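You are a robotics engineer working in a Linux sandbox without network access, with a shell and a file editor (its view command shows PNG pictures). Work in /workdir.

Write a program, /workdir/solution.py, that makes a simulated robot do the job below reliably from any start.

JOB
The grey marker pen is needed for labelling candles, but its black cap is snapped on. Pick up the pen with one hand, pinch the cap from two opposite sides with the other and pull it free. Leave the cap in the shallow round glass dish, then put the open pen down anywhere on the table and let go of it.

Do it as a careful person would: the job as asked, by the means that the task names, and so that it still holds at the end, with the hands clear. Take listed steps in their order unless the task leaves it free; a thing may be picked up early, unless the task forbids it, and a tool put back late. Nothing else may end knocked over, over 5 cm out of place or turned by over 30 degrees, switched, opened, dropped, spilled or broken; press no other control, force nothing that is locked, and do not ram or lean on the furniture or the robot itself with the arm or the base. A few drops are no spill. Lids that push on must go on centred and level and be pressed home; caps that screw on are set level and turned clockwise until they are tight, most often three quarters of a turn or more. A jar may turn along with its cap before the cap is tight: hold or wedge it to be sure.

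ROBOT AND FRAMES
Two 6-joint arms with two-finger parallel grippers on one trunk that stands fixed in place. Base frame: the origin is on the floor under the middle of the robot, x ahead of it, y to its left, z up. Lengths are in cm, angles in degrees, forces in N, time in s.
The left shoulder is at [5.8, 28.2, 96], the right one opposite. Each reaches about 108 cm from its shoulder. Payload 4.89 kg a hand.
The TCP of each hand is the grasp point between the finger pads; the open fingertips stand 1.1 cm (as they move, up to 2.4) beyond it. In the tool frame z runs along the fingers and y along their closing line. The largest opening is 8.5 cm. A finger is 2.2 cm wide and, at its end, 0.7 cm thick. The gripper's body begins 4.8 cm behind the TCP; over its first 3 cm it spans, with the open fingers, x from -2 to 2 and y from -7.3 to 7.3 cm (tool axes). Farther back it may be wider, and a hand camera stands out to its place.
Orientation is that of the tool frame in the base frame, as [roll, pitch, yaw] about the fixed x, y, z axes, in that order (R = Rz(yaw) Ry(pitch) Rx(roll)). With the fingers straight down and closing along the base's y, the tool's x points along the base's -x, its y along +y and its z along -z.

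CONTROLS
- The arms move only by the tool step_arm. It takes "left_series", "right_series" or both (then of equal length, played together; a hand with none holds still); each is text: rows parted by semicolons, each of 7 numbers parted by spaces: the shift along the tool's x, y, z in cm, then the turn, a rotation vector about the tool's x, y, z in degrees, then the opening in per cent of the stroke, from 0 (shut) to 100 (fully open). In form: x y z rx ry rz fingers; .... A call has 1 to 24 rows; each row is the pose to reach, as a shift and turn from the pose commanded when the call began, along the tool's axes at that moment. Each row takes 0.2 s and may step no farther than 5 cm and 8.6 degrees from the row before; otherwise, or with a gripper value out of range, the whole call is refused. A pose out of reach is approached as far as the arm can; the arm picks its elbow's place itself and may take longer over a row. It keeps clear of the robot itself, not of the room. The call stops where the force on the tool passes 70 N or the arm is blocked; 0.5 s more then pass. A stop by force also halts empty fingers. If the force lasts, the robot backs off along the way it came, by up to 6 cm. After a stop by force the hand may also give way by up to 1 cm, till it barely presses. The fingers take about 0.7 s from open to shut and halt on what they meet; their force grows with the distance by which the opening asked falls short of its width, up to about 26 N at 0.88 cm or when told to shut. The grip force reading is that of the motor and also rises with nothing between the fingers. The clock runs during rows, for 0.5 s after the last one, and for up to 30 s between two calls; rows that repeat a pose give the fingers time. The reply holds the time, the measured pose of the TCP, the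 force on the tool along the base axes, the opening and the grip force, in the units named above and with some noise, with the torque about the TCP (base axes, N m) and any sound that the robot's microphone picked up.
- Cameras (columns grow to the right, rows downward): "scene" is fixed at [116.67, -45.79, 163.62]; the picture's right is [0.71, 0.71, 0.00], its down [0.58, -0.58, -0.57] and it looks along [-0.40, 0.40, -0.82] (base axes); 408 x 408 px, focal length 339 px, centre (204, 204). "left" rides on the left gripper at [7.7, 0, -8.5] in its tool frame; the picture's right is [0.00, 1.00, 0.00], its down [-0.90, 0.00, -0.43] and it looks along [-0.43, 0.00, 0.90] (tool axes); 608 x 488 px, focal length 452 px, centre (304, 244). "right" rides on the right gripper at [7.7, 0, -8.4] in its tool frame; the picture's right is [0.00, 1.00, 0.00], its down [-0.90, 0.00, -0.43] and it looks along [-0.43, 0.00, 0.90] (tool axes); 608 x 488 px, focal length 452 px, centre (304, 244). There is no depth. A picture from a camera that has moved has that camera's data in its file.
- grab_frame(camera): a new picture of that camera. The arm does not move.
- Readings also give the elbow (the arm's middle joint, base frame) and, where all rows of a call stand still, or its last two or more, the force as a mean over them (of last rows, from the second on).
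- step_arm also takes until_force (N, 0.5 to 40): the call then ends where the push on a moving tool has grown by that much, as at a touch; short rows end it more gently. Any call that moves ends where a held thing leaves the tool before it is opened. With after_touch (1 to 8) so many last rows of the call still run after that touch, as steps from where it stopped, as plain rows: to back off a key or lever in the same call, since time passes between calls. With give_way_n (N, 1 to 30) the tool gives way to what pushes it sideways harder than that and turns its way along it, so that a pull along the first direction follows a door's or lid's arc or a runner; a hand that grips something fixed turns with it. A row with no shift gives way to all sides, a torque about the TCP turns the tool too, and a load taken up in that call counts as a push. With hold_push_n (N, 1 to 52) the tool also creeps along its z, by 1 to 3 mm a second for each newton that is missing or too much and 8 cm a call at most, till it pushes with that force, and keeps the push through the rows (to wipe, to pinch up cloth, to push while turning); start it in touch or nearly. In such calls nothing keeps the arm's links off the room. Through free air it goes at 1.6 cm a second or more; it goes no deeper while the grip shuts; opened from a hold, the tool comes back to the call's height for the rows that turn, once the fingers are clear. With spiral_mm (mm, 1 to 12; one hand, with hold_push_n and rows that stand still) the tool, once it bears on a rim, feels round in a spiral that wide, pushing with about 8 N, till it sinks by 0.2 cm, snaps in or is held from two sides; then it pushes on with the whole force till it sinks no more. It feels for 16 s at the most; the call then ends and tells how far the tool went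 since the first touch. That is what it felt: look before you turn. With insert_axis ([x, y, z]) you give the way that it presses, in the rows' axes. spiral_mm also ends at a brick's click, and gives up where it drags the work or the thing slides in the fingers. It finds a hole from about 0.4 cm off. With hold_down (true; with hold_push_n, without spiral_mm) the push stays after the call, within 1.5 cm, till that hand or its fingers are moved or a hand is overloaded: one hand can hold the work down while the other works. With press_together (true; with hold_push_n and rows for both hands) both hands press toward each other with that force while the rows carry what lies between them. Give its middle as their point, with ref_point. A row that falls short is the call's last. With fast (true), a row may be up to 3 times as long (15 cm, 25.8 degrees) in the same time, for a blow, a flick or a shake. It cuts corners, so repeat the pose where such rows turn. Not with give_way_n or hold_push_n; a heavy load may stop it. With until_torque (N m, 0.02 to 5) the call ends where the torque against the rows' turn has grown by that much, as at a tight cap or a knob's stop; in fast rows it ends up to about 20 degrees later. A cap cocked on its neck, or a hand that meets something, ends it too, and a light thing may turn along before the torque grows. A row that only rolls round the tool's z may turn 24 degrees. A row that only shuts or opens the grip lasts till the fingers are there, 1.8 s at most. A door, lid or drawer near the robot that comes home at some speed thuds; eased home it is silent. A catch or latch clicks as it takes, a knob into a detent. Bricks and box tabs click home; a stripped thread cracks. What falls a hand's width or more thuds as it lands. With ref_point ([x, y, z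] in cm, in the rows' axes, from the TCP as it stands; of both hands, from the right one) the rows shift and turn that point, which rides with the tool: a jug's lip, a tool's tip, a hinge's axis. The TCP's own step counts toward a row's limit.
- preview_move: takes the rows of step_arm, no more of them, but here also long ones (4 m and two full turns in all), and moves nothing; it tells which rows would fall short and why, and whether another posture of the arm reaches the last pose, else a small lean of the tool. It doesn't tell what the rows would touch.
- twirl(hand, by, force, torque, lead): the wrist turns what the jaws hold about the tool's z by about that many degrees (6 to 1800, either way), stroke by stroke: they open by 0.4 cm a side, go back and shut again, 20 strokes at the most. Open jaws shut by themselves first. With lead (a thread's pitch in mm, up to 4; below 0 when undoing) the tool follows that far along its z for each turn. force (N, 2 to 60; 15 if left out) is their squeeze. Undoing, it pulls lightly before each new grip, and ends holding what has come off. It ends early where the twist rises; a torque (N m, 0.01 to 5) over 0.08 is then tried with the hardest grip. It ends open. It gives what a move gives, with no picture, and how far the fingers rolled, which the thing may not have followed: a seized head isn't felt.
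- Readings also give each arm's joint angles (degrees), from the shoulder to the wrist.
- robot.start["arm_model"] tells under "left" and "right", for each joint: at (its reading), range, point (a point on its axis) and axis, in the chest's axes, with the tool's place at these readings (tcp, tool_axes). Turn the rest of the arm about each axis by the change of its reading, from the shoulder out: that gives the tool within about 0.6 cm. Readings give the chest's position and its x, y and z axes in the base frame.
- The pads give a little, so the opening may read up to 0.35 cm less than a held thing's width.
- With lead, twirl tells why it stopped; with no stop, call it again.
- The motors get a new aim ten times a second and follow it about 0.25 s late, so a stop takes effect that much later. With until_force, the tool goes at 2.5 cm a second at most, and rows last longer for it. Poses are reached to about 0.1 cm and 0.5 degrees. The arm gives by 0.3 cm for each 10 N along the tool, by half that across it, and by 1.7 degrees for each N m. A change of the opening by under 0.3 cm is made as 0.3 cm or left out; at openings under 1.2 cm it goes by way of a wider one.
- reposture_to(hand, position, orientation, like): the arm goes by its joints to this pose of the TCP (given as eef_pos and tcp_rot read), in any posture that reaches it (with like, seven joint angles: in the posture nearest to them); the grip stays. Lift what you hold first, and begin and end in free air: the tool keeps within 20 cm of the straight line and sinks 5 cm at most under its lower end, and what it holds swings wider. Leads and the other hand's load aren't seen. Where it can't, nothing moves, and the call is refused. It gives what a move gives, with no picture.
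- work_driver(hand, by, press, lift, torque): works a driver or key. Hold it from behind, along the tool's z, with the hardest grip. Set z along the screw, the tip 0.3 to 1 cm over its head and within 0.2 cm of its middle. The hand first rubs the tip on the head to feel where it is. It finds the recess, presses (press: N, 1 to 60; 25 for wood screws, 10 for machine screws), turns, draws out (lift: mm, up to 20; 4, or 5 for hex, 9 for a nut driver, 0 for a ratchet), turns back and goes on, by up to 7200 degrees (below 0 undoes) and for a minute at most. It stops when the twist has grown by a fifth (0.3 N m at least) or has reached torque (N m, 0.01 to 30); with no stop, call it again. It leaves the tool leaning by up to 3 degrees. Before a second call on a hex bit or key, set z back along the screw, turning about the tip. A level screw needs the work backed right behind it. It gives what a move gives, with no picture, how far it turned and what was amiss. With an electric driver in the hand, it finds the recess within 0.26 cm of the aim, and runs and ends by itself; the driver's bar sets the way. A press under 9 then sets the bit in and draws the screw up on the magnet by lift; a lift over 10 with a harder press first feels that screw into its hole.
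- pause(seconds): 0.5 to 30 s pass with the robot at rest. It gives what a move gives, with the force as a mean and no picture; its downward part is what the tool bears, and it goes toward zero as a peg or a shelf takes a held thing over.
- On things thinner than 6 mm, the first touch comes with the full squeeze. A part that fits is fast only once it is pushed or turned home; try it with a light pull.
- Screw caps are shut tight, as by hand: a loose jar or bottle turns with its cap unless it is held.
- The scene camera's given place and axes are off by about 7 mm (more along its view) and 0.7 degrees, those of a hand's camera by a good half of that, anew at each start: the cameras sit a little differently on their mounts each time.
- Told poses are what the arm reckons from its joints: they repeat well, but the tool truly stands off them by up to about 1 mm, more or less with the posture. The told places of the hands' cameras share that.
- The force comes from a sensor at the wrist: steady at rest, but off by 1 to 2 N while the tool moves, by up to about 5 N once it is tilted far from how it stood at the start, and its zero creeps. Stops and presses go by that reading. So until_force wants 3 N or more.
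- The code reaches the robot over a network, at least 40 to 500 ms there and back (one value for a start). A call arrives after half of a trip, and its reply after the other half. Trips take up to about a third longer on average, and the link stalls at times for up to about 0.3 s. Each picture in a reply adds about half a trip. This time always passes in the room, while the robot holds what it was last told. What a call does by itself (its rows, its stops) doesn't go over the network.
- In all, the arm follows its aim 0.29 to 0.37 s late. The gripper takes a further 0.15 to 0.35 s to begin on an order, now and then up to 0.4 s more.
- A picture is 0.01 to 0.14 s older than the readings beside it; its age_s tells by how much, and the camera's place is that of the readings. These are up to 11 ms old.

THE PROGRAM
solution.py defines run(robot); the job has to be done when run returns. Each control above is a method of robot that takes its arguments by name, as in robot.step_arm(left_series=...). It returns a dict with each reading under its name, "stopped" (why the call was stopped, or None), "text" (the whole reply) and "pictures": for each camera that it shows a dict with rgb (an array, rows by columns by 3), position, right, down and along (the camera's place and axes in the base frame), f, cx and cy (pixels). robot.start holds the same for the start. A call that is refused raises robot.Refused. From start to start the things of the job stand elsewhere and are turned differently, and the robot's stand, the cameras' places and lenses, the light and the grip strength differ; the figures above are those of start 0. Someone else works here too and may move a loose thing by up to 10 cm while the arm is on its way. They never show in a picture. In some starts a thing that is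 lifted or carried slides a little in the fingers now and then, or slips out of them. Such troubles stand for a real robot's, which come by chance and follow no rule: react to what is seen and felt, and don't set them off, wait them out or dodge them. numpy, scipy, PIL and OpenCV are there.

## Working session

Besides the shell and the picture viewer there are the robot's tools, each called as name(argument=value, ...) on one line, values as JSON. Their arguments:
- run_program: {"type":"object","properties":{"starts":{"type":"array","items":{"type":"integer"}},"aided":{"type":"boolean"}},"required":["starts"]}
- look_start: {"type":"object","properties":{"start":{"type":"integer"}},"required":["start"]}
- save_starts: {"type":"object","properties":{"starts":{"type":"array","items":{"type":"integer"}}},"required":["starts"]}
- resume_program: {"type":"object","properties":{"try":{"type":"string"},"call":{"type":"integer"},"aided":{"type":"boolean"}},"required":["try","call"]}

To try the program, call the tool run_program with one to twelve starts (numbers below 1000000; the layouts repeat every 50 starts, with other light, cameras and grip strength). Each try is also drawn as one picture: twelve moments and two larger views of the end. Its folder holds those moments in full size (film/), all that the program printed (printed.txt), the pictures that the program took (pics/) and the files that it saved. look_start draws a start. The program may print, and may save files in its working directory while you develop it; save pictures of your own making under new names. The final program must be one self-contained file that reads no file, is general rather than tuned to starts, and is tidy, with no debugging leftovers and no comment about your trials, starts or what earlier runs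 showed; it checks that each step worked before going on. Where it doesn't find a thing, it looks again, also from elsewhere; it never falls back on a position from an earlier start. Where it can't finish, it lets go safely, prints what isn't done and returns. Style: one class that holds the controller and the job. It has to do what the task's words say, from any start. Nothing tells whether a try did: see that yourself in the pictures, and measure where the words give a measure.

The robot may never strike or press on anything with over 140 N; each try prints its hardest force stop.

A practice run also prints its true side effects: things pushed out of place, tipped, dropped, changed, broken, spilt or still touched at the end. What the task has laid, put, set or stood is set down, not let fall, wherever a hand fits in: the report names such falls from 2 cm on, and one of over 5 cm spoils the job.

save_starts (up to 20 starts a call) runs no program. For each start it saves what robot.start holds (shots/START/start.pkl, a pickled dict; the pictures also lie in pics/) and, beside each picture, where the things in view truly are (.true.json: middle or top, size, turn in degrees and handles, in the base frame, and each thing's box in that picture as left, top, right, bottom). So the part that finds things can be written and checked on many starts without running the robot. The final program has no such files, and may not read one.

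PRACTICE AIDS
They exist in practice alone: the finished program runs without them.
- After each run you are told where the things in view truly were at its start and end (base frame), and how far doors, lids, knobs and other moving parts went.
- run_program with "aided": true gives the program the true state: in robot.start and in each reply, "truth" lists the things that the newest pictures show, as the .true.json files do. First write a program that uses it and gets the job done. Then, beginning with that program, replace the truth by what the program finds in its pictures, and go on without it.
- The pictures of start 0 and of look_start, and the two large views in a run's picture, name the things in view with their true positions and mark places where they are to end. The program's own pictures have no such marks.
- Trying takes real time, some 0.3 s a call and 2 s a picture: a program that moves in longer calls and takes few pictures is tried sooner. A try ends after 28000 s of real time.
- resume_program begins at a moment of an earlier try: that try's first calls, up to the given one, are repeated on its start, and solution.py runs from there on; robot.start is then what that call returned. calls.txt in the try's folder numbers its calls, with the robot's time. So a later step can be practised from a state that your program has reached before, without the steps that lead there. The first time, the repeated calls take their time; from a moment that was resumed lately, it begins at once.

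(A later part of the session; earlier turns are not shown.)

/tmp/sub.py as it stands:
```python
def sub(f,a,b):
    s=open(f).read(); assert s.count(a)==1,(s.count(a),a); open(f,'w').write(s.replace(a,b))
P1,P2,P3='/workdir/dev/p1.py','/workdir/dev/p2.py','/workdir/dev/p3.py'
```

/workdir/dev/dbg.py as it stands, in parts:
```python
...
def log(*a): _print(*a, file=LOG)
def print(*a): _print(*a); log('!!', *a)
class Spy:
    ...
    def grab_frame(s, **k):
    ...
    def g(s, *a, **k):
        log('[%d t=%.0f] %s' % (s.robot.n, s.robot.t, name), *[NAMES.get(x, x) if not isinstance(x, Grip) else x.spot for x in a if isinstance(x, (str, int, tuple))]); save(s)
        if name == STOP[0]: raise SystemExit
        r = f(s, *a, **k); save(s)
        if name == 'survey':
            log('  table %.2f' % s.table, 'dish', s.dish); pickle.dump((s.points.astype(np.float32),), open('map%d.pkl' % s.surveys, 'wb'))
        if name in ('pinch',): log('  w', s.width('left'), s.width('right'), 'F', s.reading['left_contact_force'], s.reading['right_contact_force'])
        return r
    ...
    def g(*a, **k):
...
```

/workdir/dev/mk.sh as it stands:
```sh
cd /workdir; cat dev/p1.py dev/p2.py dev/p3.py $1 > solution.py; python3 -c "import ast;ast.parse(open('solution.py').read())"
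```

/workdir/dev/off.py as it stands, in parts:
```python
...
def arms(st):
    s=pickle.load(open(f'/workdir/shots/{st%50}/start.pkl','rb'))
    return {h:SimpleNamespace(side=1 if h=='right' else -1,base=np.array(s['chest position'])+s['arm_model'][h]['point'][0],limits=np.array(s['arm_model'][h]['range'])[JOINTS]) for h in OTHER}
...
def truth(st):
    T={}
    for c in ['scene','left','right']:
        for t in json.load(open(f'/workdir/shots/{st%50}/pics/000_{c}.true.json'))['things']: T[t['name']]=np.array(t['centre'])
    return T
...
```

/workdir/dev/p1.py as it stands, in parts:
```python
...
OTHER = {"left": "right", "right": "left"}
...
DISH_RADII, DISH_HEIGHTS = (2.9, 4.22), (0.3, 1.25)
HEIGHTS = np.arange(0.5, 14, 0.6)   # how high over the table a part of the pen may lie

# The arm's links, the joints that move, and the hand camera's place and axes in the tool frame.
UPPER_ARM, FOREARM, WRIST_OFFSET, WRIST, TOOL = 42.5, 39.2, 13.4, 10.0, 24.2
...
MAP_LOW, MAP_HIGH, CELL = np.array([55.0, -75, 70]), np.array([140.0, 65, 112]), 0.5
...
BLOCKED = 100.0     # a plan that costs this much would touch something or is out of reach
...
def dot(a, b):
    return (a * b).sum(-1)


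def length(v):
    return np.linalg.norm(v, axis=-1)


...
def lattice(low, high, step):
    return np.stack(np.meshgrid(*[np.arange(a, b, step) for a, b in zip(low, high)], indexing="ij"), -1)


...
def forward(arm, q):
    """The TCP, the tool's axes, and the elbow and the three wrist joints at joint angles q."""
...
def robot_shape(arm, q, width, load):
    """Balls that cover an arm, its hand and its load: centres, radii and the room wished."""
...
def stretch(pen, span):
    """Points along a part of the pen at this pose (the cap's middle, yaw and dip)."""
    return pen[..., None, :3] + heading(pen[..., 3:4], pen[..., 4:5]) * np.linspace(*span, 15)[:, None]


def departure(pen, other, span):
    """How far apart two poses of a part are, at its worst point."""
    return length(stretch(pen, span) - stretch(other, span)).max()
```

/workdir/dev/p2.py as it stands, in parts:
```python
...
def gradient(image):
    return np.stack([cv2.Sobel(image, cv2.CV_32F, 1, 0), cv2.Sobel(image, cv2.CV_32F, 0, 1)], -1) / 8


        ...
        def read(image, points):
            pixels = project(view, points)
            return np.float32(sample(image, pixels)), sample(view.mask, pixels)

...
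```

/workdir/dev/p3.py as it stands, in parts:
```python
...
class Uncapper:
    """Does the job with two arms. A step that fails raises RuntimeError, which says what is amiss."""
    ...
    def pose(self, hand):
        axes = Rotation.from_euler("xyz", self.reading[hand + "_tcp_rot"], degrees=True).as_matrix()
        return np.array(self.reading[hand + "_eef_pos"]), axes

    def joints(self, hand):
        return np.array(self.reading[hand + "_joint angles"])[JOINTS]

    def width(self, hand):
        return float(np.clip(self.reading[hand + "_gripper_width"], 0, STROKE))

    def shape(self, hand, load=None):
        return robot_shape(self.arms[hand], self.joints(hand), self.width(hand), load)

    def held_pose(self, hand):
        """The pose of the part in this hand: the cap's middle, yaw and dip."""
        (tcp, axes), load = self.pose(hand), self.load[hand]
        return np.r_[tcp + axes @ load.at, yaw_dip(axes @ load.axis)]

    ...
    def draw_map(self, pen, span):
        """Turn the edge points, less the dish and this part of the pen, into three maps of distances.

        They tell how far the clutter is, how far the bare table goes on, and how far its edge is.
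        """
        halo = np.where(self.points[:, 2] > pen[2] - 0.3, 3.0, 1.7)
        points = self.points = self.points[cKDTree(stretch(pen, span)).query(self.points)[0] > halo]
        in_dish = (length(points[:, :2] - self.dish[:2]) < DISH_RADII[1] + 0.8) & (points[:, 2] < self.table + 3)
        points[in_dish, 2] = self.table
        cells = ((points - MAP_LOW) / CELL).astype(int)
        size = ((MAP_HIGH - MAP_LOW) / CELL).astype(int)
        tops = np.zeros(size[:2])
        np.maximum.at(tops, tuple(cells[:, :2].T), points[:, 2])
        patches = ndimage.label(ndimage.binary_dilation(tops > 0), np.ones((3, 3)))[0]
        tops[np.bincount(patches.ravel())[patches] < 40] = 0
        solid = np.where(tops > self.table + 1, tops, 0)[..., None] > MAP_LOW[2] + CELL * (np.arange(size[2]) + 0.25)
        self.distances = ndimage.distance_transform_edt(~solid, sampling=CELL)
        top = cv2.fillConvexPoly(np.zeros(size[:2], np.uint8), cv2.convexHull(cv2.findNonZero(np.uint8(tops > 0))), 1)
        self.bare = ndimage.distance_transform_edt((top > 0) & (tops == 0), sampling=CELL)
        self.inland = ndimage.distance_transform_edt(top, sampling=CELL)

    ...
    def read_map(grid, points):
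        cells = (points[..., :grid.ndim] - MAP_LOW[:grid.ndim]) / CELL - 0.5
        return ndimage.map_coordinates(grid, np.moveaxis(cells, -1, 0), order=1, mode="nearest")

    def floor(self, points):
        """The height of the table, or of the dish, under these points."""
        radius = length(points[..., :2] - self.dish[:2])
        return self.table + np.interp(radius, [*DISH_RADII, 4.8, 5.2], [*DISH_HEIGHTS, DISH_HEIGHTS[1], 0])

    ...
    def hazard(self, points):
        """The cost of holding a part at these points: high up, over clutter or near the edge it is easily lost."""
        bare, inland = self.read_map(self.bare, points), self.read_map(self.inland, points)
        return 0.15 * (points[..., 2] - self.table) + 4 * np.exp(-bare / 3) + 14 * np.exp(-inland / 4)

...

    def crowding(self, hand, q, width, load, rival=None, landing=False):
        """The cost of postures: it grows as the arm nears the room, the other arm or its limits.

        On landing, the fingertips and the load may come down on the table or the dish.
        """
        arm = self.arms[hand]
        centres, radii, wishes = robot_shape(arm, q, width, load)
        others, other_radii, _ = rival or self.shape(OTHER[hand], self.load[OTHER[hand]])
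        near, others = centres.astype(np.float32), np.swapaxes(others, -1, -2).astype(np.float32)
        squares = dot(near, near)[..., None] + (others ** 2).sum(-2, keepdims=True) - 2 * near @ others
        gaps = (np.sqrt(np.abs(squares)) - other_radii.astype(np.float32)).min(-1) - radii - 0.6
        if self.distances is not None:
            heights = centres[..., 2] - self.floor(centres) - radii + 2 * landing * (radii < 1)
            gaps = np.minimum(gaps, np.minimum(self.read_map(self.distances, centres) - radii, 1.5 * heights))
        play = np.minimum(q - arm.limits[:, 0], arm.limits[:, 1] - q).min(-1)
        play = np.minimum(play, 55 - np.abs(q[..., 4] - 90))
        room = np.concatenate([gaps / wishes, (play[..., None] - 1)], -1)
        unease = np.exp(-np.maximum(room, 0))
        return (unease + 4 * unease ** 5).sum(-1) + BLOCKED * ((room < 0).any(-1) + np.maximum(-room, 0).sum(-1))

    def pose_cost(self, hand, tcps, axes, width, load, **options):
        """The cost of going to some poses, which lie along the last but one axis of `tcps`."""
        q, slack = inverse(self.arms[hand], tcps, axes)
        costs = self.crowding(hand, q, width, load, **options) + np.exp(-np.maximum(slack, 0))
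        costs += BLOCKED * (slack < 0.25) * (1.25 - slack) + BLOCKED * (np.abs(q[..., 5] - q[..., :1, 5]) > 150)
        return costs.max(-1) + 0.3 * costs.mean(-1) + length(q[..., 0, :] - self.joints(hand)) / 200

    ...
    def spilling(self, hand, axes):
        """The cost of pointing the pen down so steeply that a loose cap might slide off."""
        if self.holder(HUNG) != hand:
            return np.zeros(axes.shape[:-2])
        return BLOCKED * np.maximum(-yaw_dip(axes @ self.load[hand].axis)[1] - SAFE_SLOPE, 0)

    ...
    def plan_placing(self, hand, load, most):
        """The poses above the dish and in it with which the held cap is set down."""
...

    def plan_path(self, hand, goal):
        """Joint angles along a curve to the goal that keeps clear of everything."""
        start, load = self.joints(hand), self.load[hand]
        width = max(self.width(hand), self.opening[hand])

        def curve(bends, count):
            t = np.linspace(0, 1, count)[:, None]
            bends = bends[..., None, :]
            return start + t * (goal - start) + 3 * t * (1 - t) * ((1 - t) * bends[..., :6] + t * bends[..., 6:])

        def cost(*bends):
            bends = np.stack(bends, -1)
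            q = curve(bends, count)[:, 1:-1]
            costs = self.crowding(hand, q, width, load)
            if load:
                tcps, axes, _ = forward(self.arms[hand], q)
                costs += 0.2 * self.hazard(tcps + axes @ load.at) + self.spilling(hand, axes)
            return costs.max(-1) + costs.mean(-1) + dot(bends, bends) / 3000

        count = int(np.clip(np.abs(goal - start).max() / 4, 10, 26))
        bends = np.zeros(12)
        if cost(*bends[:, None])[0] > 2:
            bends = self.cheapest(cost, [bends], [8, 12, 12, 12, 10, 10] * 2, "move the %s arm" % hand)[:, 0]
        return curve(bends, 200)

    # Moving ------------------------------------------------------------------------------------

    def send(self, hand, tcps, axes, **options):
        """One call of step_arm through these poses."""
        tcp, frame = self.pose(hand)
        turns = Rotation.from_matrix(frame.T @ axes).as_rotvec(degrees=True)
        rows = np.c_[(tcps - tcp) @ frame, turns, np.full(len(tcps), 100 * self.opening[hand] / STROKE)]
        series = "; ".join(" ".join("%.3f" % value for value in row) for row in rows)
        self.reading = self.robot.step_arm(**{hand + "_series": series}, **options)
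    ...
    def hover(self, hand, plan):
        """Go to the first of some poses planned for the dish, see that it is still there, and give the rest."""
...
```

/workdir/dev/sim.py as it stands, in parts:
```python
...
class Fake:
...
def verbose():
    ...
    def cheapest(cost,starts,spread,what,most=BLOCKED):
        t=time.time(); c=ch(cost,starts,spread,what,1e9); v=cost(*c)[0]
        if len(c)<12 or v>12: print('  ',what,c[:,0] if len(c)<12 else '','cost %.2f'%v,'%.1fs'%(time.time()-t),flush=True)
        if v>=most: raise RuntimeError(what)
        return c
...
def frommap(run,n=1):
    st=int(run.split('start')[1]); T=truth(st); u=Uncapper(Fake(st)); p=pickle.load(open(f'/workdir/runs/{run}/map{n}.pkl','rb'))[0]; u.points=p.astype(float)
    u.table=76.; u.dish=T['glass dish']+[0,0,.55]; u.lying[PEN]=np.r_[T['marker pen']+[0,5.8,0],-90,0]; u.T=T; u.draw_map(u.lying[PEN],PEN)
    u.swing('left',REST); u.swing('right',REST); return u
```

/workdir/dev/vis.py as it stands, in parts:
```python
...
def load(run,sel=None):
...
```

resume_program(try="035_start24", call=128, aided=true)

```text
start 24: the program ran to its end; ended at 297 s after 21 calls; force stops 0; side effects: grey jar tipped; grey holder tipped; grey wick tipped; grey jar was pushed out of place; grey holder was pushed out of place; grey wick was pushed out of place; picture: runs/036_start24/film.png
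truly, at the start (base frame, cm): marker pen middle [97.0, -2.8, 85.0], turned 0.0 degrees; glass dish middle [110.0, -29.9, 76.7], turned -90.0 degrees; round scale power key middle [81.2, -41.2, 77.8], slid to -0.0 (shut 0.0, open 0.1); round scale tare key middle [81.4, -32.7, 77.8], slid to -0.0 (shut 0.0, open 0.1); round scale middle [87.7, -37.1, 76.9], turned -92.0 degrees; tall steel jug middle [90.7, -18.6, 82.1], turned -29.0 degrees; small steel jug middle [91.1, -59.2, 81.1], turned 67.0 degrees; shallow plastic cup middle [81.8, -62.1, 77.1], turned -90.0 degrees; marker cap middle [96.9, 3.0, 85.0], turned 0.0 degrees; card stand middle [102.0, -34.8, 77.7], turned -34.0 degrees
truly, at the end (base frame, cm): marker pen middle [92.2, 14.6, 79.4], turned 132.0 degrees; glass dish middle [110.4, -29.9, 76.7], turned -92.0 degrees; card stand middle [102.0, -34.9, 77.7], turned -34.0 degrees; thermometer trigger middle [107.5, -41.7, 77.9], slid to -0.0 (shut 0.0, open 0.5); wick holder middle [106.8, -33.9, 77.0], turned -24.0 degrees; small clear jar middle [108.2, 11.2, 80.3], turned -90.0 degrees; marker cap middle [110.1, -30.8, 77.0], turned 116.0 degrees; infrared thermometer middle [107.4, -46.7, 77.9], turned -90.0 degrees; grey candle jar middle [102.9, -24.9, 80.7], turned -9.0 degrees; wick middle [104.1, -27.9, 77.3], turned 20.0 degrees; wick holder middle [119.2, -38.8, 85.6], turned -116.0 degrees; wick middle [119.1, -38.8, 84.4], turned -90.0 degrees; pink candle jar middle [119.1, -38.8, 80.6], turned -90.0 degrees; round scale middle [87.7, -37.1, 76.9], turned -92.0 degrees; candle middle [97.0, -2.0, 80.3], turned -90.0 degrees; tall steel jug middle [90.7, -18.6, 82.1], turned -29.0 degrees
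truly, parts that move: round scale power key slides from 0 (shut) to 1 (open) mm: -0 at the start, -0 to -0 on the way, -0 at the end; round scale tare key slides from 0 (shut) to 1 (open) mm: -0 at the start, -0 to -0 on the way, -0 at the end; thermometer trigger slides from 0 (shut) to 5 (open) mm: -0 at the start, -0 to -0 on the way, -0 at the end
end calls 140 t 294 cpu 3
```

```bash
cd /workdir; cut -c1-260 runs/036_start24/log.txt | sed 's/  */ /g' | head -60; R=runs/036_start24; python3 - <<'E'
import cv2,glob,numpy as np
fs=sorted(glob.glob('/workdir/runs/036_start24/s1*.png'))
ims=[cv2.resize(cv2.imread(f)[90:390,10:250],None,fx=1.3,fy=1.3) for f in fs[:8]]
for i,f in zip(ims,fs): cv2.putText(i,f[-7:-4],(5,20),0,0.7,(0,255,255),2)
while len(ims)<8: ims.append(ims[0]*0)
cv2.imwrite('/tmp/m.png',np.vstack([np.hstack(ims[:4]),np.hstack(ims[4:])]))
E
```

```text
[128 t=0] set_down right
send 129 6 gaps [0.9 0.91 0.92 0.93 0.94 0.94] [37 37 37 37 37 37] end [108.14 -30.69 80.1 ] [ -3.2 77.1 33.7 152. 81.7 141.9] [-0.5, -1.8, -0.1]
 >> 130 right stopped in row 7 (right hand): the force on the tool changed by as muc [] [108.15, -30.78, 79.14] F [-0.9, 0.3, 0.6] w 0.96 1.05
send 130 15 gaps [ 1.05 1.05 1.04 1.03 1.02 1.02 0.81 0.56 0.32 0.09 -0.16 -0.4 -0.63 -0.74 -0.77] [37 37 37 37 37 37 28 28 28 28 28 28 28 28 28] end [108.15 -30.78 79.14] [ -3.2 77.9 33.5 152.6 81.7 141.9] [-0.9, 0.3, 0.6]
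[[108.14 -30.7 79.99 -3.15 77.2 33.7 152.07 81.71 141.89]
 [108.14 -30.72 79.75 -3.16 77.39 33.65 152.21 81.7 141.89]
 [108.14 -30.74 79.51 -3.18 77.6 33.59 152.34 81.68 141.88]
 [108.13 -30.77 79.26 -3.19 77.81 33.53 152.49 81.67 141.87]
 [108.13 -30.79 79.02 -3.21 78.01 33.47 152.62 81.66 141.87]
 [108.13 -30.81 78.78 -3.22 78.22 33.4 152.75 81.65 141.86]
 [108.13 -30.83 78.54 -3.24 78.43 33.33 152.88 81.64 141.86]
 [108.13 -30.86 78.29 -3.25 78.65 33.25 153.02 81.63 141.85]
 [108.13 -30.88 78.05 -3.27 78.86 33.17 153.15 81.62 141.84]
 [108.13 -30.9 77.81 -3.28 79.07 33.08 153.27 81.61 141.84]
 [108.12 -30.92 77.56 -3.3 79.3 32.99 153.4 81.6 141.83]
 [108.12 -30.95 77.32 -3.32 79.52 32.9 153.52 81.59 141.82]
 [108.12 -30.97 77.08 -3.33 79.73 32.8 153.64 81.57 141.82]
 [108.12 -30.98 76.97 -3.34 79.84 32.76 153.69 81.57 141.81]
 [108.12 -30.98 76.94 -3.34 79.86 32.75 153.71 81.57 141.81]]
send 131 3 gaps [1.03 1.03 1.03] [37 37 37] end [108.13 -30.77 79.23] [ -3.2 77.8 33.5 152.5 81.7 141.9] [-1.4, 0.3, -0.6]
send 132 1 gaps [1.05] [37] end [108.12 -30.79 79.25] [ -3.2 77.8 33.6 152.6 81.6 141.9] [-1.5, -0.5, 0.0]
send 133 1 gaps [1.04] [37] end [108.14 -30.84 79.35] [ -3.3 77.7 33.6 152.6 81.6 141.9] [-0.4, -1.3, 2.1]
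send 134 6 gaps [1. 0.99 0.97 0.96 0.96 0.96] [37 37 37 37 37 37] end [108.1 -30.81 85.22] [ -3.2 72.9 34.6 148.8 81.6 141.8] [-0.9, -0.1, -1.4]
[134 t=282] inspect_dish right
send 135 1 gaps [1.] [37] end [108.1 -30.82 85.24] [ -3.3 72.9 34.6 148.7 81.5 141.8] [-0.6, -0.2, -1.2]
send 136 16 gaps [ 1.1 1.6 2.56 4.2 6.38 9.06 10.31 10.23 10.13 10.2 9.16 6.7 5. 2.87 1.75 1.45] [37 37 37 37 37 37 37 41 41 41 11 11 17 11 11 11] end [102.09 -26.45 90.25] [ 5. 65.1 36.9 131.4 105.2 168.3] [-0.8, 1.6, -1.4]
[[108.26 -30.53 86.7 -3.04 72.22 34.32 148.53 81.74 142.06]
 [108.52 -29.69 90.05 -2.42 70.62 33.66 148.1 82.34 142.73]
 [108.65 -28.78 93.69 -1.73 68.86 32.96 147.58 83.07 143.52]
 [108.63 -27.97 96.94 -1.11 67.28 32.35 147.06 83.79 144.31]
 [108.48 -27.15 100.24 -0.46 65.65 31.74 146.45 84.63 145.24]
 [108.15 -26.3 103.75 0.28 63.88 31.11 145.66 85.72 146.42]
 [107.67 -25.54 106.98 1.02 62.15 30.57 144.7 87.04 147.88]
 [106.83 -24.82 110.2 2.01 60.16 30.15 142.93 89.44 150.52]
 [105.91 -25.05 109.09 2.96 59.51 30.89 139.63 93.86 155.4 ]
 [105.51 -25.64 105.7 3.23 60.37 31.93 137.74 96.35 158.17]
 [105.1 -26.13 102.37 3.42 61.36 32.89 136.29 98.23 160.29]
 [104.51 -26.54 98.77 3.65 62.5 33.93 134.84 100.11 162.4 ]
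 [103.79 -26.76 95.44 3.97 63.58 34.91 133.48 101.86 164.38]
 [102.8 -26.71 92.07 4.52 64.67 35.96 131.92 103.84 166.63]
 [102.29 -26.55 90.73 4.86 65.08 36.41 131.19 104.76 167.69]
 [102.09 -26.46 90.28 5.01 65.22 36.56 130.92 105.11 168.08]]
 truth 137 marker pen [92.2 14.6 79.4] 132.0 91
 truth 137 glass dish [110.4 -29.9 76.7] -92.0 0
 truth 137 marker cap [110.1 -30.8 77. ] 116.0 90
send 138 9 gaps [1.53 1.57 2.27 2.49 1.31 1.5 2.92 3.75 3.38] [11 14 14 37 37 37 37 25 25] end [103.61 -36.62 89.7 ] [-12.2 67.5 31.9 118.8 59.1 170.9] [-1.0, -0.7, 1.1]
[[102.32 -27.11 89.86 3.96 65.22 36.64 130.69 102.42 168.47]
 [102.76 -28.53 89. 1.46 65.53 36.02 128.98 95.69 168.87]
 [103.08 -29.94 88.42 -1.05 65.83 35.4 127.27 88.96 169.28]
 [103.31 -31.34 88.16 -3.56 66.13 34.77 125.55 82.23 169.68]
 [103.45 -32.73 88.21 -5.98 66.42 34.17 123.9 75.73 170.07]
 [103.54 -34.18 88.56 -8.4 66.71 33.57 122.25 69.23 170.47]
 [103.59 -35.71 89.21 -10.82 67. 32.97 120.6 62.73 170.86]
 [103.6 -36.41 89.57 -11.85 67.13 32.71 119.89 59.95 171.02]
 [103.6 -36.64 89.71 -12.2 67.17 32.63 119.65 59.02 171.08]]
 stays 2 True 0.55
!! end calls 140 t 294 cpu 3
```

View /tmp/m.png

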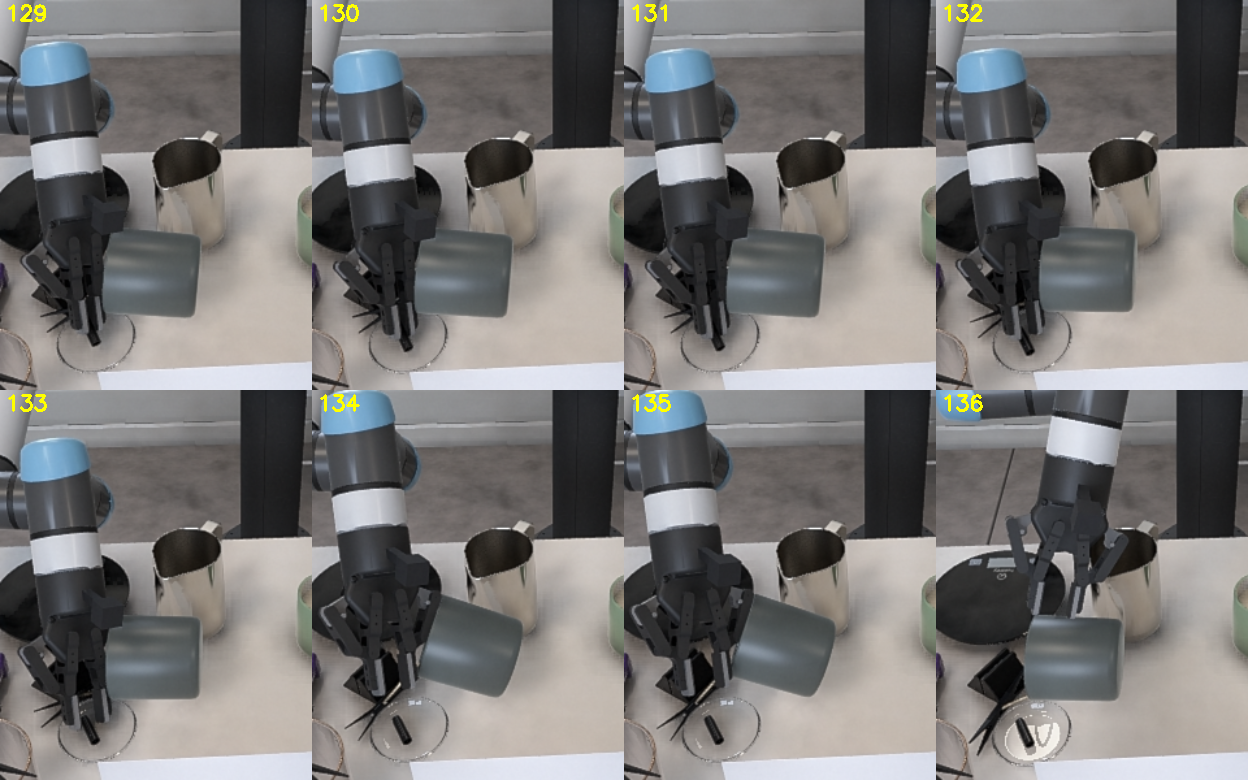

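```bash
cd /workdir; cat > dev/x.py <<'E'
RESUME[:]=['035_start24',125]
def act(u):
    send=Uncapper.send; pp=Uncapper.plan_path
    def p2(s,hand,goal):
        q=pp(s,hand,goal); c,r,w=robot_shape(s.arms[hand],q,max(s.width(hand),s.opening[hand]),s.load[hand]); g=s.read_map(s.distances,c)-r
        t=forward(s.arms[hand],q)[0]; log(np.c_[t,g.min(1),g.argmin(1),c[np.arange(200),g.argmin(1)]][::6]); log('min',g.min(),g.min(1).argmin(), q[0],q[-1]); return q
    def s2(s,hand,tcps,axes,**o):
        send(s,hand,tcps,axes,**o); log('send',s.robot.n,len(tcps),s.pose(hand)[0],s.joints(hand),s.reading[hand+'_contact_force'])
        cv2.imwrite('s%d.png'%s.robot.n,np.asarray(s.robot.r.grab_frame(camera='scene')['pictures']['scene']['rgb'])[...,::-1])
    Uncapper.send=s2; Uncapper.plan_path=p2
    u.hover('right', lambda: u.plan_placing('right', u.load['right'], 20))
ACT[0]=act
E
sh dev/mk.sh "dev/dbg.py dev/x.py"
```

```text
(no output)
```

resume_program(try="035_start24", call=125)

```text
start 24: the program ran to its end; ended at 267 s after 6 calls; force stops 0; side effects: grey holder tipped; grey wick tipped; grey wick was pushed out of place; grey holder was pushed out of place; marker is still touched; marker/cap is still touched; picture: runs/037_start24/film.png
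truly, at the start (base frame, cm): marker pen middle [97.0, -2.8, 85.0], turned 0.0 degrees; glass dish middle [110.0, -29.9, 76.7], turned -90.0 degrees; round scale power key middle [81.2, -41.2, 77.8], slid to -0.0 (shut 0.0, open 0.1); round scale tare key middle [81.4, -32.7, 77.8], slid to -0.0 (shut 0.0, open 0.1); round scale middle [87.7, -37.1, 76.9], turned -92.0 degrees; tall steel jug middle [90.7, -18.6, 82.1], turned -29.0 degrees; small steel jug middle [91.1, -59.2, 81.1], turned 67.0 degrees; shallow plastic cup middle [81.8, -62.1, 77.1], turned -90.0 degrees; marker cap middle [96.9, 3.0, 85.0], turned 0.0 degrees; card stand middle [102.0, -34.8, 77.7], turned -34.0 degrees
truly, at the end (base frame, cm): marker pen middle [92.2, 14.6, 79.4], turned 132.0 degrees; glass dish middle [110.0, -29.9, 76.7], turned -90.0 degrees; marker cap middle [109.7, -30.5, 83.9], turned 174.0 degrees; wick holder middle [103.1, -27.3, 85.2], turned -133.0 degrees; wick middle [104.1, -24.5, 85.0], turned -20.0 degrees; card stand middle [102.0, -34.8, 77.7], turned -34.0 degrees; grey candle jar middle [105.2, -21.0, 81.9], turned -90.0 degrees; thermometer trigger middle [107.5, -41.7, 77.9], slid to -0.0 (shut 0.0, open 0.5); wick holder middle [119.2, -38.8, 85.6], turned -116.0 degrees; wick middle [119.1, -38.8, 84.4], turned -90.0 degrees; pink candle jar middle [119.1, -38.8, 80.6], turned -90.0 degrees; small clear jar middle [108.2, 11.2, 80.3], turned -90.0 degrees; infrared thermometer middle [107.4, -46.7, 77.9], turned -90.0 degrees; tall steel jug middle [90.7, -18.6, 82.1], turned -29.0 degrees; candle middle [97.0, -2.0, 80.3], turned -90.0 degrees; laminated recipe card middle [123.6, -16.5, 83.8], turned -90.0 degrees
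truly, parts that move: round scale power key slides from 0 (shut) to 1 (open) mm: -0 at the start, -0 to -0 on the way, -0 at the end; round scale tare key slides from 0 (shut) to 1 (open) mm: -0 at the start, -0 to -0 on the way, -0 at the end; thermometer trigger slides from 0 (shut) to 5 (open) mm: -0 at the start, -0 to -0 on the way, -0 at the end
end calls 129 t 265 cpu 3
```

```bash
cd /workdir; cut -c1-200 runs/037_start24/log.txt | sed 's/  */ /g' | head -50
```

```text
 plan set the cap in the dish [109.92 -30.42 27.7 10.7 -19.1 ] cost 5.8
[[ 83.55 6.21 80.45 3.9 41. 70.07 -22.69 86.54]
 [ 84.38 6. 81.1 3.56 41. 70.69 -22.65 87.25]
 [ 85.16 5.95 81.93 3.23 41. 71.32 -22.49 88.06]
 [ 85.89 6.05 82.9 3.02 41. 71.95 -22.22 88.98]
 [ 86.58 6.28 84.02 2.93 41. 72.57 -21.86 90. ]
 [ 87.21 6.62 85.26 2.97 41. 73.17 -21.42 91.11]
 [ 87.8 7.05 86.62 3.14 41. 73.75 -20.93 92.28]
 [ 88.34 7.55 88.06 3.41 41. 74.3 -20.38 93.53]
 [ 88.83 8.1 89.57 3.78 41. 74.82 -19.81 94.82]
 [ 89.28 8.67 91.14 4.21 41. 75.3 -19.23 96.16]
 [ 89.68 9.24 92.73 4.56 41. 75.76 -18.66 97.51]
 [ 90.05 9.8 94.34 4.52 41. 76.17 -18.11 98.88]
 [ 90.4 10.31 95.94 4.71 41. 76.56 -17.59 100.23]
 [ 90.73 10.75 97.5 5.1 41. 76.92 -17.14 101.56]
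 [ 91.06 11.11 99.01 5.63 41. 77.26 -16.76 102.85]
 [ 91.41 11.37 100.43 6.24 41. 77.59 -16.47 104.08]
 [ 91.79 11.49 101.76 6.88 41. 77.91 -16.28 105.24]
 [ 92.22 11.47 102.95 7.48 41. 78.25 -16.22 106.3 ]
 [ 92.71 11.28 103.99 8.02 41. 78.6 -16.29 107.25]
 [ 93.29 10.91 104.86 8.46 41. 78.99 -16.51 108.06]
 [ 93.96 10.31 105.53 8.77 41. 79.41 -16.91 108.73]
 [ 94.74 9.49 105.97 8.93 41. 79.88 -17.49 109.24]
 [ 95.63 8.4 106.17 8.94 41. 80.4 -18.27 109.56]
 [ 96.65 7.03 106.1 8.81 41. 80.97 -19.27 109.69]
 [ 97.79 5.34 105.74 8.51 42. 77.43 -21.73 110.26]
 [ 99.04 3.3 105.07 7.52 42. 78.08 -23.14 109.92]
 [100.39 0.88 104.06 6.32 42. 78.77 -24.83 109.35]
 [101.8 -1.97 102.69 5.02 42. 79.48 -26.81 108.53]
 [103.24 -5.27 100.93 3.79 42. 80.18 -29.11 107.45]
 [104.65 -9.07 98.78 2.98 42. 80.85 -31.74 106.09]
 [105.95 -13.39 96.21 3.12 42. 81.42 -34.74 104.43]
 [107.04 -18.27 93.21 1.12 13. 106.27 -18.01 92.41]
 [107.82 -23.7 89.75 0.62 11. 108.42 -23.08 87.59]
 [108.15 -29.7 85.85 1.02 18. 105.51 -28.26 86.89]]
min -0.6748081887084233 189 [ 17.2 62.1 72.9 182.2 66.3 165.7] [ -3.21 73.08 34.57 149.09 81.56 141.95]
send 126 14 [100.05 1.7 104.37] [ 14.1 63.6 34.6 153.9 75.3 146.9] [-0.5, -0.7, 1.1]
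send 127 14 [108.15 -30.82 85.41] [ -3.3 72.9 34.6 148.9 81.4 141.6] [-1.2, -0.8, 3.1]
 stays 1 True 0.53
!! end calls 129 t 265 cpu 3
```

```bash
cd /workdir; cat > /tmp/t12.py <<'E'
exec(open('dev/off.py').read())
done=set()
for f in sorted(glob.glob('runs/0[1-3]*/map1.pkl'))[::-1]:
    st=int(f.split('start')[1].split('/')[0])
    if st in done: continue
    done.add(st); p=pickle.load(open(f,'rb'))[0]-[*truth(st)['marker pen'][:2],0]
    out=[]
    for c in ((8.5,-16.8),(22.1,-36),(7.2,-56.6)):
        m=np.hypot(p[:,0]-c[0],p[:,1]-c[1])<1.5; out.append('%.1f/%d'%(p[m,2].max() if m.any() else 0,(p[m,2]>91).sum()))
    print(f[5:-9],*out,end=' | ')
E
python3 /tmp/t12.py
```

```text
035_start28 92.1/64 90.4/0 91.4/21 | 035_start27 92.0/34 91.7/24 91.4/14 | 035_start26 92.2/51 88.5/0 90.4/0 | 035_start25 92.2/45 88.8/0 91.3/3 | 035_start24 92.1/31 88.3/0 91.1/1 | 035_start23 92.1/45 86.2/0 91.2/5 | 034_start8 92.0/37 86.2/0 91.0/0 | 034_start6 91.9/19 86.6/0 91.7/16 | 034_start4 88.7/0 86.1/0 91.1/7 | 034_start3 91.9/52 88.8/0 91.4/10 | 034_start247 92.1/73 91.3/27 91.3/21 | 034_start135 92.0/45 89.5/0 91.4/29 | 034_start122 92.1/62 92.0/1 91.1/3 | 033_start9 92.1/55 86.1/0 91.0/3 | 033_start7 92.2/64 88.9/0 91.4/15 | 033_start21 92.1/40 91.5/16 91.5/19 | 033_start2 92.0/17 91.7/24 91.0/1 | 026_start1 91.9/52 86.0/0 91.5/21 | 026_start0 92.1/56 89.5/0 91.4/21 | 
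```

```bash
cd /workdir; cat > /tmp/t13.py <<'E'
exec(open('dev/sim.py').read())
ims=[]
for run in ['034_start4','035_start24','035_start27','034_start8']:
    u=frommap(run); P=u.points; cells=((P-MAP_LOW)/CELL).astype(int); size=((MAP_HIGH-MAP_LOW)/CELL).astype(int); tops=np.zeros(size[:2]); np.maximum.at(tops,tuple(cells[:,:2].T),P[:,2])
    tall=ndimage.binary_fill_holes(ndimage.binary_closing(tops>76+6,np.ones((3,3)),2))
    inner=ndimage.distance_transform_edt(tall,sampling=CELL)
    im=cv2.applyColorMap(np.clip((tops-73)*9,0,255).astype(np.uint8),cv2.COLORMAP_TURBO); im[tops==0]=0; im[(tall)&(tops<82)]=90; im[inner>3.7]=255
    ims.append(cv2.resize(im[20:,20:260][::-1,::-1],None,fx=2.6,fy=2.6,interpolation=cv2.INTER_NEAREST))
cv2.imwrite('/tmp/m.png',np.vstack([np.hstack(ims[:2]),np.hstack(ims[2:])]))
E
python3 /tmp/t13.py
```

```text
(no output)
```

View /tmp/m.png

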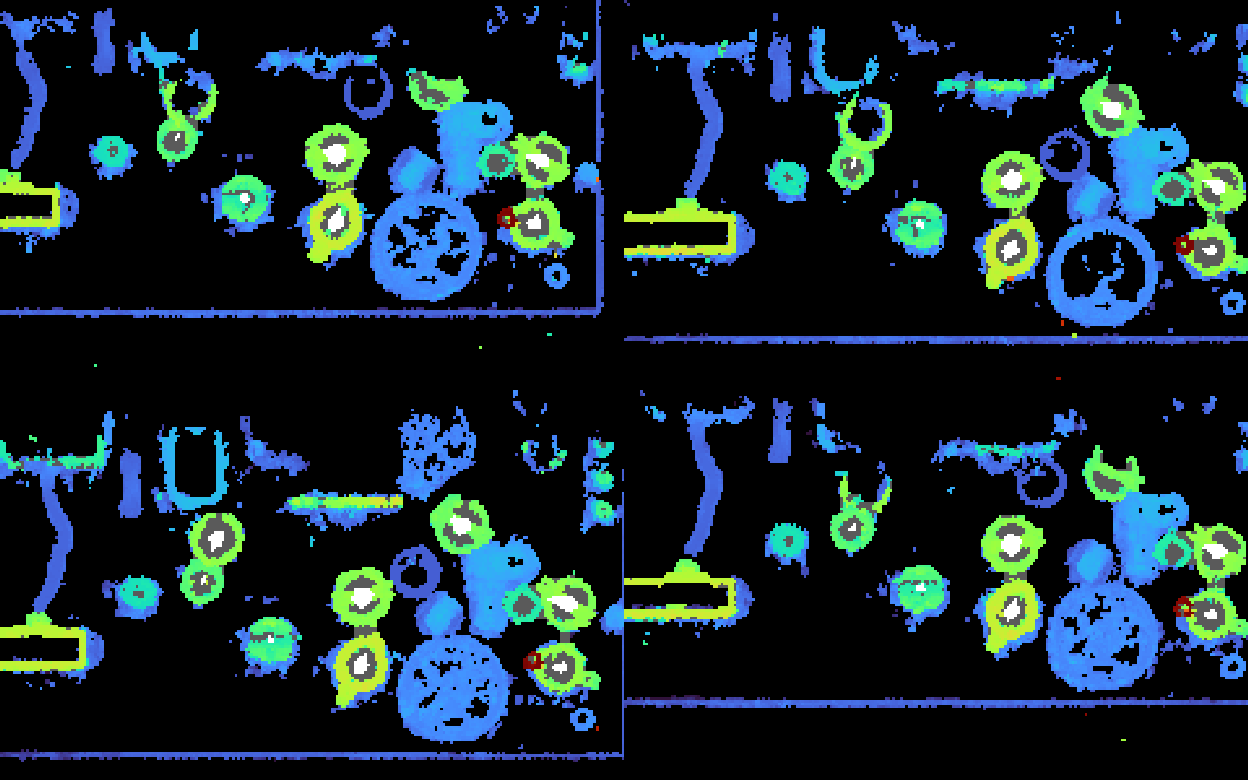

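```bash
cd /workdir; cat > /tmp/e4.py <<'E'
exec(open('/tmp/sub.py').read())
sub(P1,'''HEIGHTS = np.arange(0.5, 14, 0.6)   # how high over the table a part of the pen may lie
''','''HEIGHTS = np.arange(0.5, 14, 0.6)   # how high over the table a part of the pen may lie
WICK = 16.5         # any tall vessel is taken to hold a wick this high, for the cameras may miss one
''')
sub(P3,'''        solid = np.where(tops > self.table + 1''','''        vessels = ndimage.binary_fill_holes(ndimage.binary_closing(tops > self.table + 6, np.ones((5, 5))))
        wicks = ndimage.distance_transform_edt(vessels, sampling=CELL) > 4.1
        wicks &= length(lattice(MAP_LOW[:2], MAP_HIGH[:2], CELL) - stretch(pen, span).mean(0)[:2]) > 5
        tops = np.maximum(tops, wicks * (self.table + WICK))
        solid = np.where(tops > self.table + 1''')
s=open(P3).read()
a=s.index("    def crowding("); b=s.index("    def pose_cost(")
s=s[:a]+'''    def crowding(self, hand, q, width, load, rival=None, landing=False, moving=False):
        """The cost of postures: it grows as the arm nears the room, the other arm or its limits.

        On landing, the fingertips and the load may come down on the table or the dish. On the move, the
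        postures form paths: what may lie between two of them counts too, and a wide berth is wished.
        """
        arm = self.arms[hand]
        centres, radii, wishes = robot_shape(arm, q, width, load)
        unseen = (length(np.gradient(centres, axis=-3)) / 2) ** 2 if moving else np.zeros(1)
        others, other_radii, _ = rival or self.shape(OTHER[hand], self.load[OTHER[hand]])
        near, others = np.float32(centres), np.float32(np.swapaxes(others, -1, -2))
        squares = np.float32(dot(near, near) - unseen)[..., None] + (others ** 2).sum(-2, keepdims=True)
        gaps = (np.sqrt(np.maximum(squares - 2 * near @ others, 0)) - np.float32(other_radii)).min(-1) - radii - 0.6
        if self.distances is not None:
            clutter = np.sqrt(np.maximum(self.read_map(self.distances, centres) ** 2 - unseen, 0)) - radii
            heights = centres[..., 2] - self.floor(centres) - radii + 2 * landing * (radii < 1)
            gaps = np.min([gaps, clutter, 1.5 * heights], 0)
        play = np.minimum(q - arm.limits[:, 0], arm.limits[:, 1] - q).min(-1)
        play = np.minimum(play, 55 - np.abs(q[..., 4] - 90))
        room = np.concatenate([gaps / wishes, (play[..., None] - 1)], -1)
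        unease = np.exp(-np.maximum(room, 0))
        costs = (unease + 4 * unease ** 5).sum(-1) + 10 * moving * np.exp(-np.maximum(gaps.min(-1), 0) / 2.5)
        return costs + BLOCKED * ((room < 0).any(-1) + np.maximum(-room, 0).sum(-1))

'''+s[b:]
a=s.index("    def plan_path("); b=s.index("    # Moving ---")
s=s[:a]+'''    def plan_path(self, hand, goal):
        """Joint angles along a curve to the goal that keeps clear of everything."""
        start, load = self.joints(hand), self.load[hand]
        width = max(self.width(hand), self.opening[hand])

        def curve(bends, count):
            t = (1 - np.cos(np.linspace(0, np.pi, count)))[:, None] / 2
            bends = bends[..., None, :]
            return start + t * (goal - start) + 3 * t * (1 - t) * ((1 - t) * bends[..., :6] + t * bends[..., 6:])

        def cost(*bends):
            q = curve(np.stack(bends, -1), 26)
            tcps, axes, _ = forward(self.arms[hand], q)
            costs = self.crowding(hand, q, width, load, moving=True) + self.spilling(hand, axes)
            strides = length(np.gradient(tcps, axis=1)) + 0.1 * length(np.gradient(q, axis=1))
            covered = np.cumsum(strides, 1)
            blocked = ((costs >= BLOCKED) & (covered > 1.5) & (covered < covered[:, -1:] - 1.5)).any(1)
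            if load:
                costs += 0.1 * self.hazard(tcps + axes @ load.at)
            return dot(costs + 0.5, strides) / 30 + BLOCKED * blocked

        bends = np.zeros(12)
        if self.crowding(hand, curve(bends, 26), width, load, moving=True).max() > 1 or load:
            bends = self.cheapest(cost, [bends], [8, 12, 12, 12, 10, 10] * 2, "move the %s arm" % hand)[:, 0]
        return curve(bends, 400)

'''+s[b:]
open(P3,'w').write(s)
E
python3 /tmp/e4.py; cat > /tmp/t9.py <<'E'
exec(open('dev/sim.py').read()); verbose(); Uncapper.shows_cap_in_dish=lambda s,v:True
pp=Uncapper.plan_path
def p2(s,hand,goal):
    t0=time.time(); q=pp(s,hand,goal); c,r,w=robot_shape(s.arms[hand],q,max(s.width(hand),s.opening[hand]),s.load[hand]); g=(s.read_map(s.distances,c)-r).min(1)
    t=forward(s.arms[hand],q)[0]; arc=np.r_[0,np.cumsum(length(np.diff(t,axis=0)))]; mid=(arc>6)&(arc<arc[-1]-6)
    if arc[-1]>1 and os.environ.get('PATHS'): print('     path',hand,'load' if s.load[hand] else '','len %.0f zmax %.0f gap ends %.1f %.1f min %.1f mid %.1f  %.1fs'%(arc[-1],t[:,2].max(),g[0],g[-1],g.min(),g[mid].min() if mid.any() else -9,time.time()-t0))
    return q
for run in sys.argv[1:]:
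    u=frommap(run); Uncapper.plan_path=p2; print(run,u.dish)
    try:
        for _,f in u.steps: f()
    except RuntimeError as e: print('FAIL',e)
    Uncapper.plan_path=pp
E
PATHS=1 python3 /tmp/t9.py 035_start24 034_start4 | grep -v "look closely\|take hold"
```

```text
035_start24 [110.   -29.9   77.25]
   set the cap in the dish [109.37 -31.04 -69.26  57.1   64.77] cost 6.03 1.3s
     path left  len 65 zmax 114 gap ends 29.4 4.9 min 4.9 mid 11.5  2.6s
     path left  len 12 zmax 96 gap ends 4.9 6.3 min 4.9 mid -9.0  2.6s
     path left  len 7 zmax 96 gap ends 6.3 3.2 min 3.2 mid -9.0  2.6s
   pass the pen [ 87.96  10.78  79.68  43.19   0.67 -30.53   0.26] cost 6.65 2.4s
     path left load len 38 zmax 98 gap ends 3.7 5.4 min 3.7 mid 8.2  3.6s
     path right  len 70 zmax 114 gap ends 21.6 5.6 min 5.6 mid 8.7  3.9s
     path right  len 12 zmax 90 gap ends 5.6 7.2 min 5.6 mid 7.7  3.7s
     path right  len 6 zmax 90 gap ends 7.2 4.0 min 4.0 mid -9.0  3.7s
   set the cap in the dish [109.96 -30.55  25.92  11.94 -18.9 ] cost 5.92 1.5s
   set the cap in the dish [109.96 -30.55  25.92  11.94 -18.9 ] cost 5.92 1.3s
     path right load len 67 zmax 103 gap ends 4.3 1.0 min 1.0 mid 3.0  4.2s
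     path right  len 16 zmax 92 gap ends 1.0 1.5 min 1.0 mid 3.5  3.7s
     path right  len 14 zmax 94 gap ends 1.5 3.3 min 1.5 mid 6.8  3.7s
     path right  len 50 zmax 114 gap ends 3.3 21.6 min 3.3 mid 8.0  3.7s
   lay the open pen down [85.42  9.65 67.76 -0.   -0.  ] cost 1.53 1.1s
     path left load len 8 zmax 85 gap ends 5.4 10.4 min 5.4 mid -9.0  3.2s
     path left  len 8 zmax 88 gap ends 9.1 3.8 min 3.8 mid -9.0  2.7s
     path left  len 14 zmax 91 gap ends 3.8 6.1 min 3.8 mid 9.8  2.7s
     path left  len 42 zmax 114 gap ends 6.1 29.4 min 6.1 mid 10.6  2.4s
034_start4 [122.3  -15.7   77.25]
   set the cap in the dish [112.51 -19.59 -45.3   42.16  76.66] cost 207.53 1.1s
     path right  len 68 zmax 114 gap ends 28.8 2.3 min 2.3 mid 7.8  2.6s
     path right  len 19 zmax 98 gap ends 2.3 5.3 min 2.3 mid 7.9  2.4s
     path right  len 10 zmax 96 gap ends 5.3 4.1 min 4.1 mid -9.0  2.6s
   pass the pen [ 90.65  27.83  85.78 -91.76  -1.99  71.17  -5.08] cost 7.40 2.4s
     path right load len 26 zmax 97 gap ends 4.5 3.3 min 3.3 mid 7.8  3.3s
     path left  len 36 zmax 114 gap ends 34.4 10.6 min 10.6 mid 13.9  0.0s
     path left  len 12 zmax 97 gap ends 10.6 13.2 min 10.6 mid -9.0  3.7s
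     path left  len 20 zmax 98 gap ends 13.2 15.2 min 11.8 mid 11.8  3.6s
     path right  len 75 zmax 114 gap ends 7.4 28.8 min 7.4 mid 10.6  3.7s
   pass the pen [  95.33   22.36   93.54 -129.19   -6.72   19.67   -8.47] cost 7.75 2.4s
     path left load len 10 zmax 95 gap ends 9.2 13.0 min 9.2 mid -9.0  3.4s
     path right  len 66 zmax 114 gap ends 28.8 22.3 min 20.3 mid 20.3  3.8s
     path right  len 12 zmax 106 gap ends 22.3 20.4 min 19.6 mid 20.0  3.7s
     path right  len 17 zmax 106 gap ends 20.4 5.1 min 5.1 mid 14.0  3.7s
   set the cap in the dish [ 92.32  -3.02 -24.15 -16.82 -45.86] cost 2250.95 1.4s
     path left  len 42 zmax 114 gap ends 18.3 34.4 min 18.3 mid 21.3  4.1s
   tip the cap into the dish [122.57 -15.79  16.78   3.78   4.86  29.91  41.9    0.43] cost 8.50 1.7s
     path right load len 50 zmax 105 gap ends 3.0 1.7 min 1.7 mid 5.2  3.5s
   pass the pen [  95.78   27.56   94.68 -145.42   -4.44   11.64    9.19] cost 9.97 2.6s
     path right load len 55 zmax 106 gap ends 2.8 2.9 min 2.8 mid 6.3  3.6s
     path left  len 36 zmax 114 gap ends 34.4 21.8 min 21.8 mid 22.3  0.0s
     path left  len 15 zmax 108 gap ends 21.8 17.4 min 16.0 mid 16.1  0.0s
     path left  len 14 zmax 107 gap ends 17.4 21.5 min 17.4 mid 21.3  4.2s
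     path right  len 71 zmax 114 gap ends 6.4 28.8 min 6.4 mid 16.9  4.0s
   lay the open pen down [  96.06   30.6  -119.94    0.      0.  ] cost 1.16 1.2s
     path left load len 13 zmax 97 gap ends 16.7 10.3 min 10.3 mid 13.6  3.4s
     path left  len 11 zmax 89 gap ends 9.2 6.7 min 6.7 mid -9.0  2.6s
     path left  len 12 zmax 89 gap ends 6.7 8.9 min 6.7 mid -9.0  2.7s
     path left  len 43 zmax 114 gap ends 8.9 34.4 min 8.5 mid 8.5  0.0s
```

```bash
cd /workdir; cat > /tmp/e5.py <<'E'
exec(open('/tmp/sub.py').read())
sub(P3,"if self.crowding(hand, curve(bends, 26), width, load, moving=True).max() > 1 or load:","if load or self.crowding(hand, curve(bends, 26), width, load, moving=True).max() > 2.5:")
D='/workdir/dev/dbg.py'
open(D,'a').write('''_ih = Uncapper.inspect_held
def inspect_held(s, giver, inward):
    old = s.held_pose(giver)
    try: return _ih(s, giver, inward)
    finally:
        d = departure(old, s.held_pose(giver), s.load[giver].span) if s.load[giver] else 0
        if d > .7: log('!! slid %.1f' % d, (s.held_pose(giver) - old))
Uncapper.inspect_held = inspect_held
''')
E
python3 /tmp/e5.py; sh dev/mk.sh dev/dbg.py; python3 -c "import solution"
```

```text
(no output)
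```

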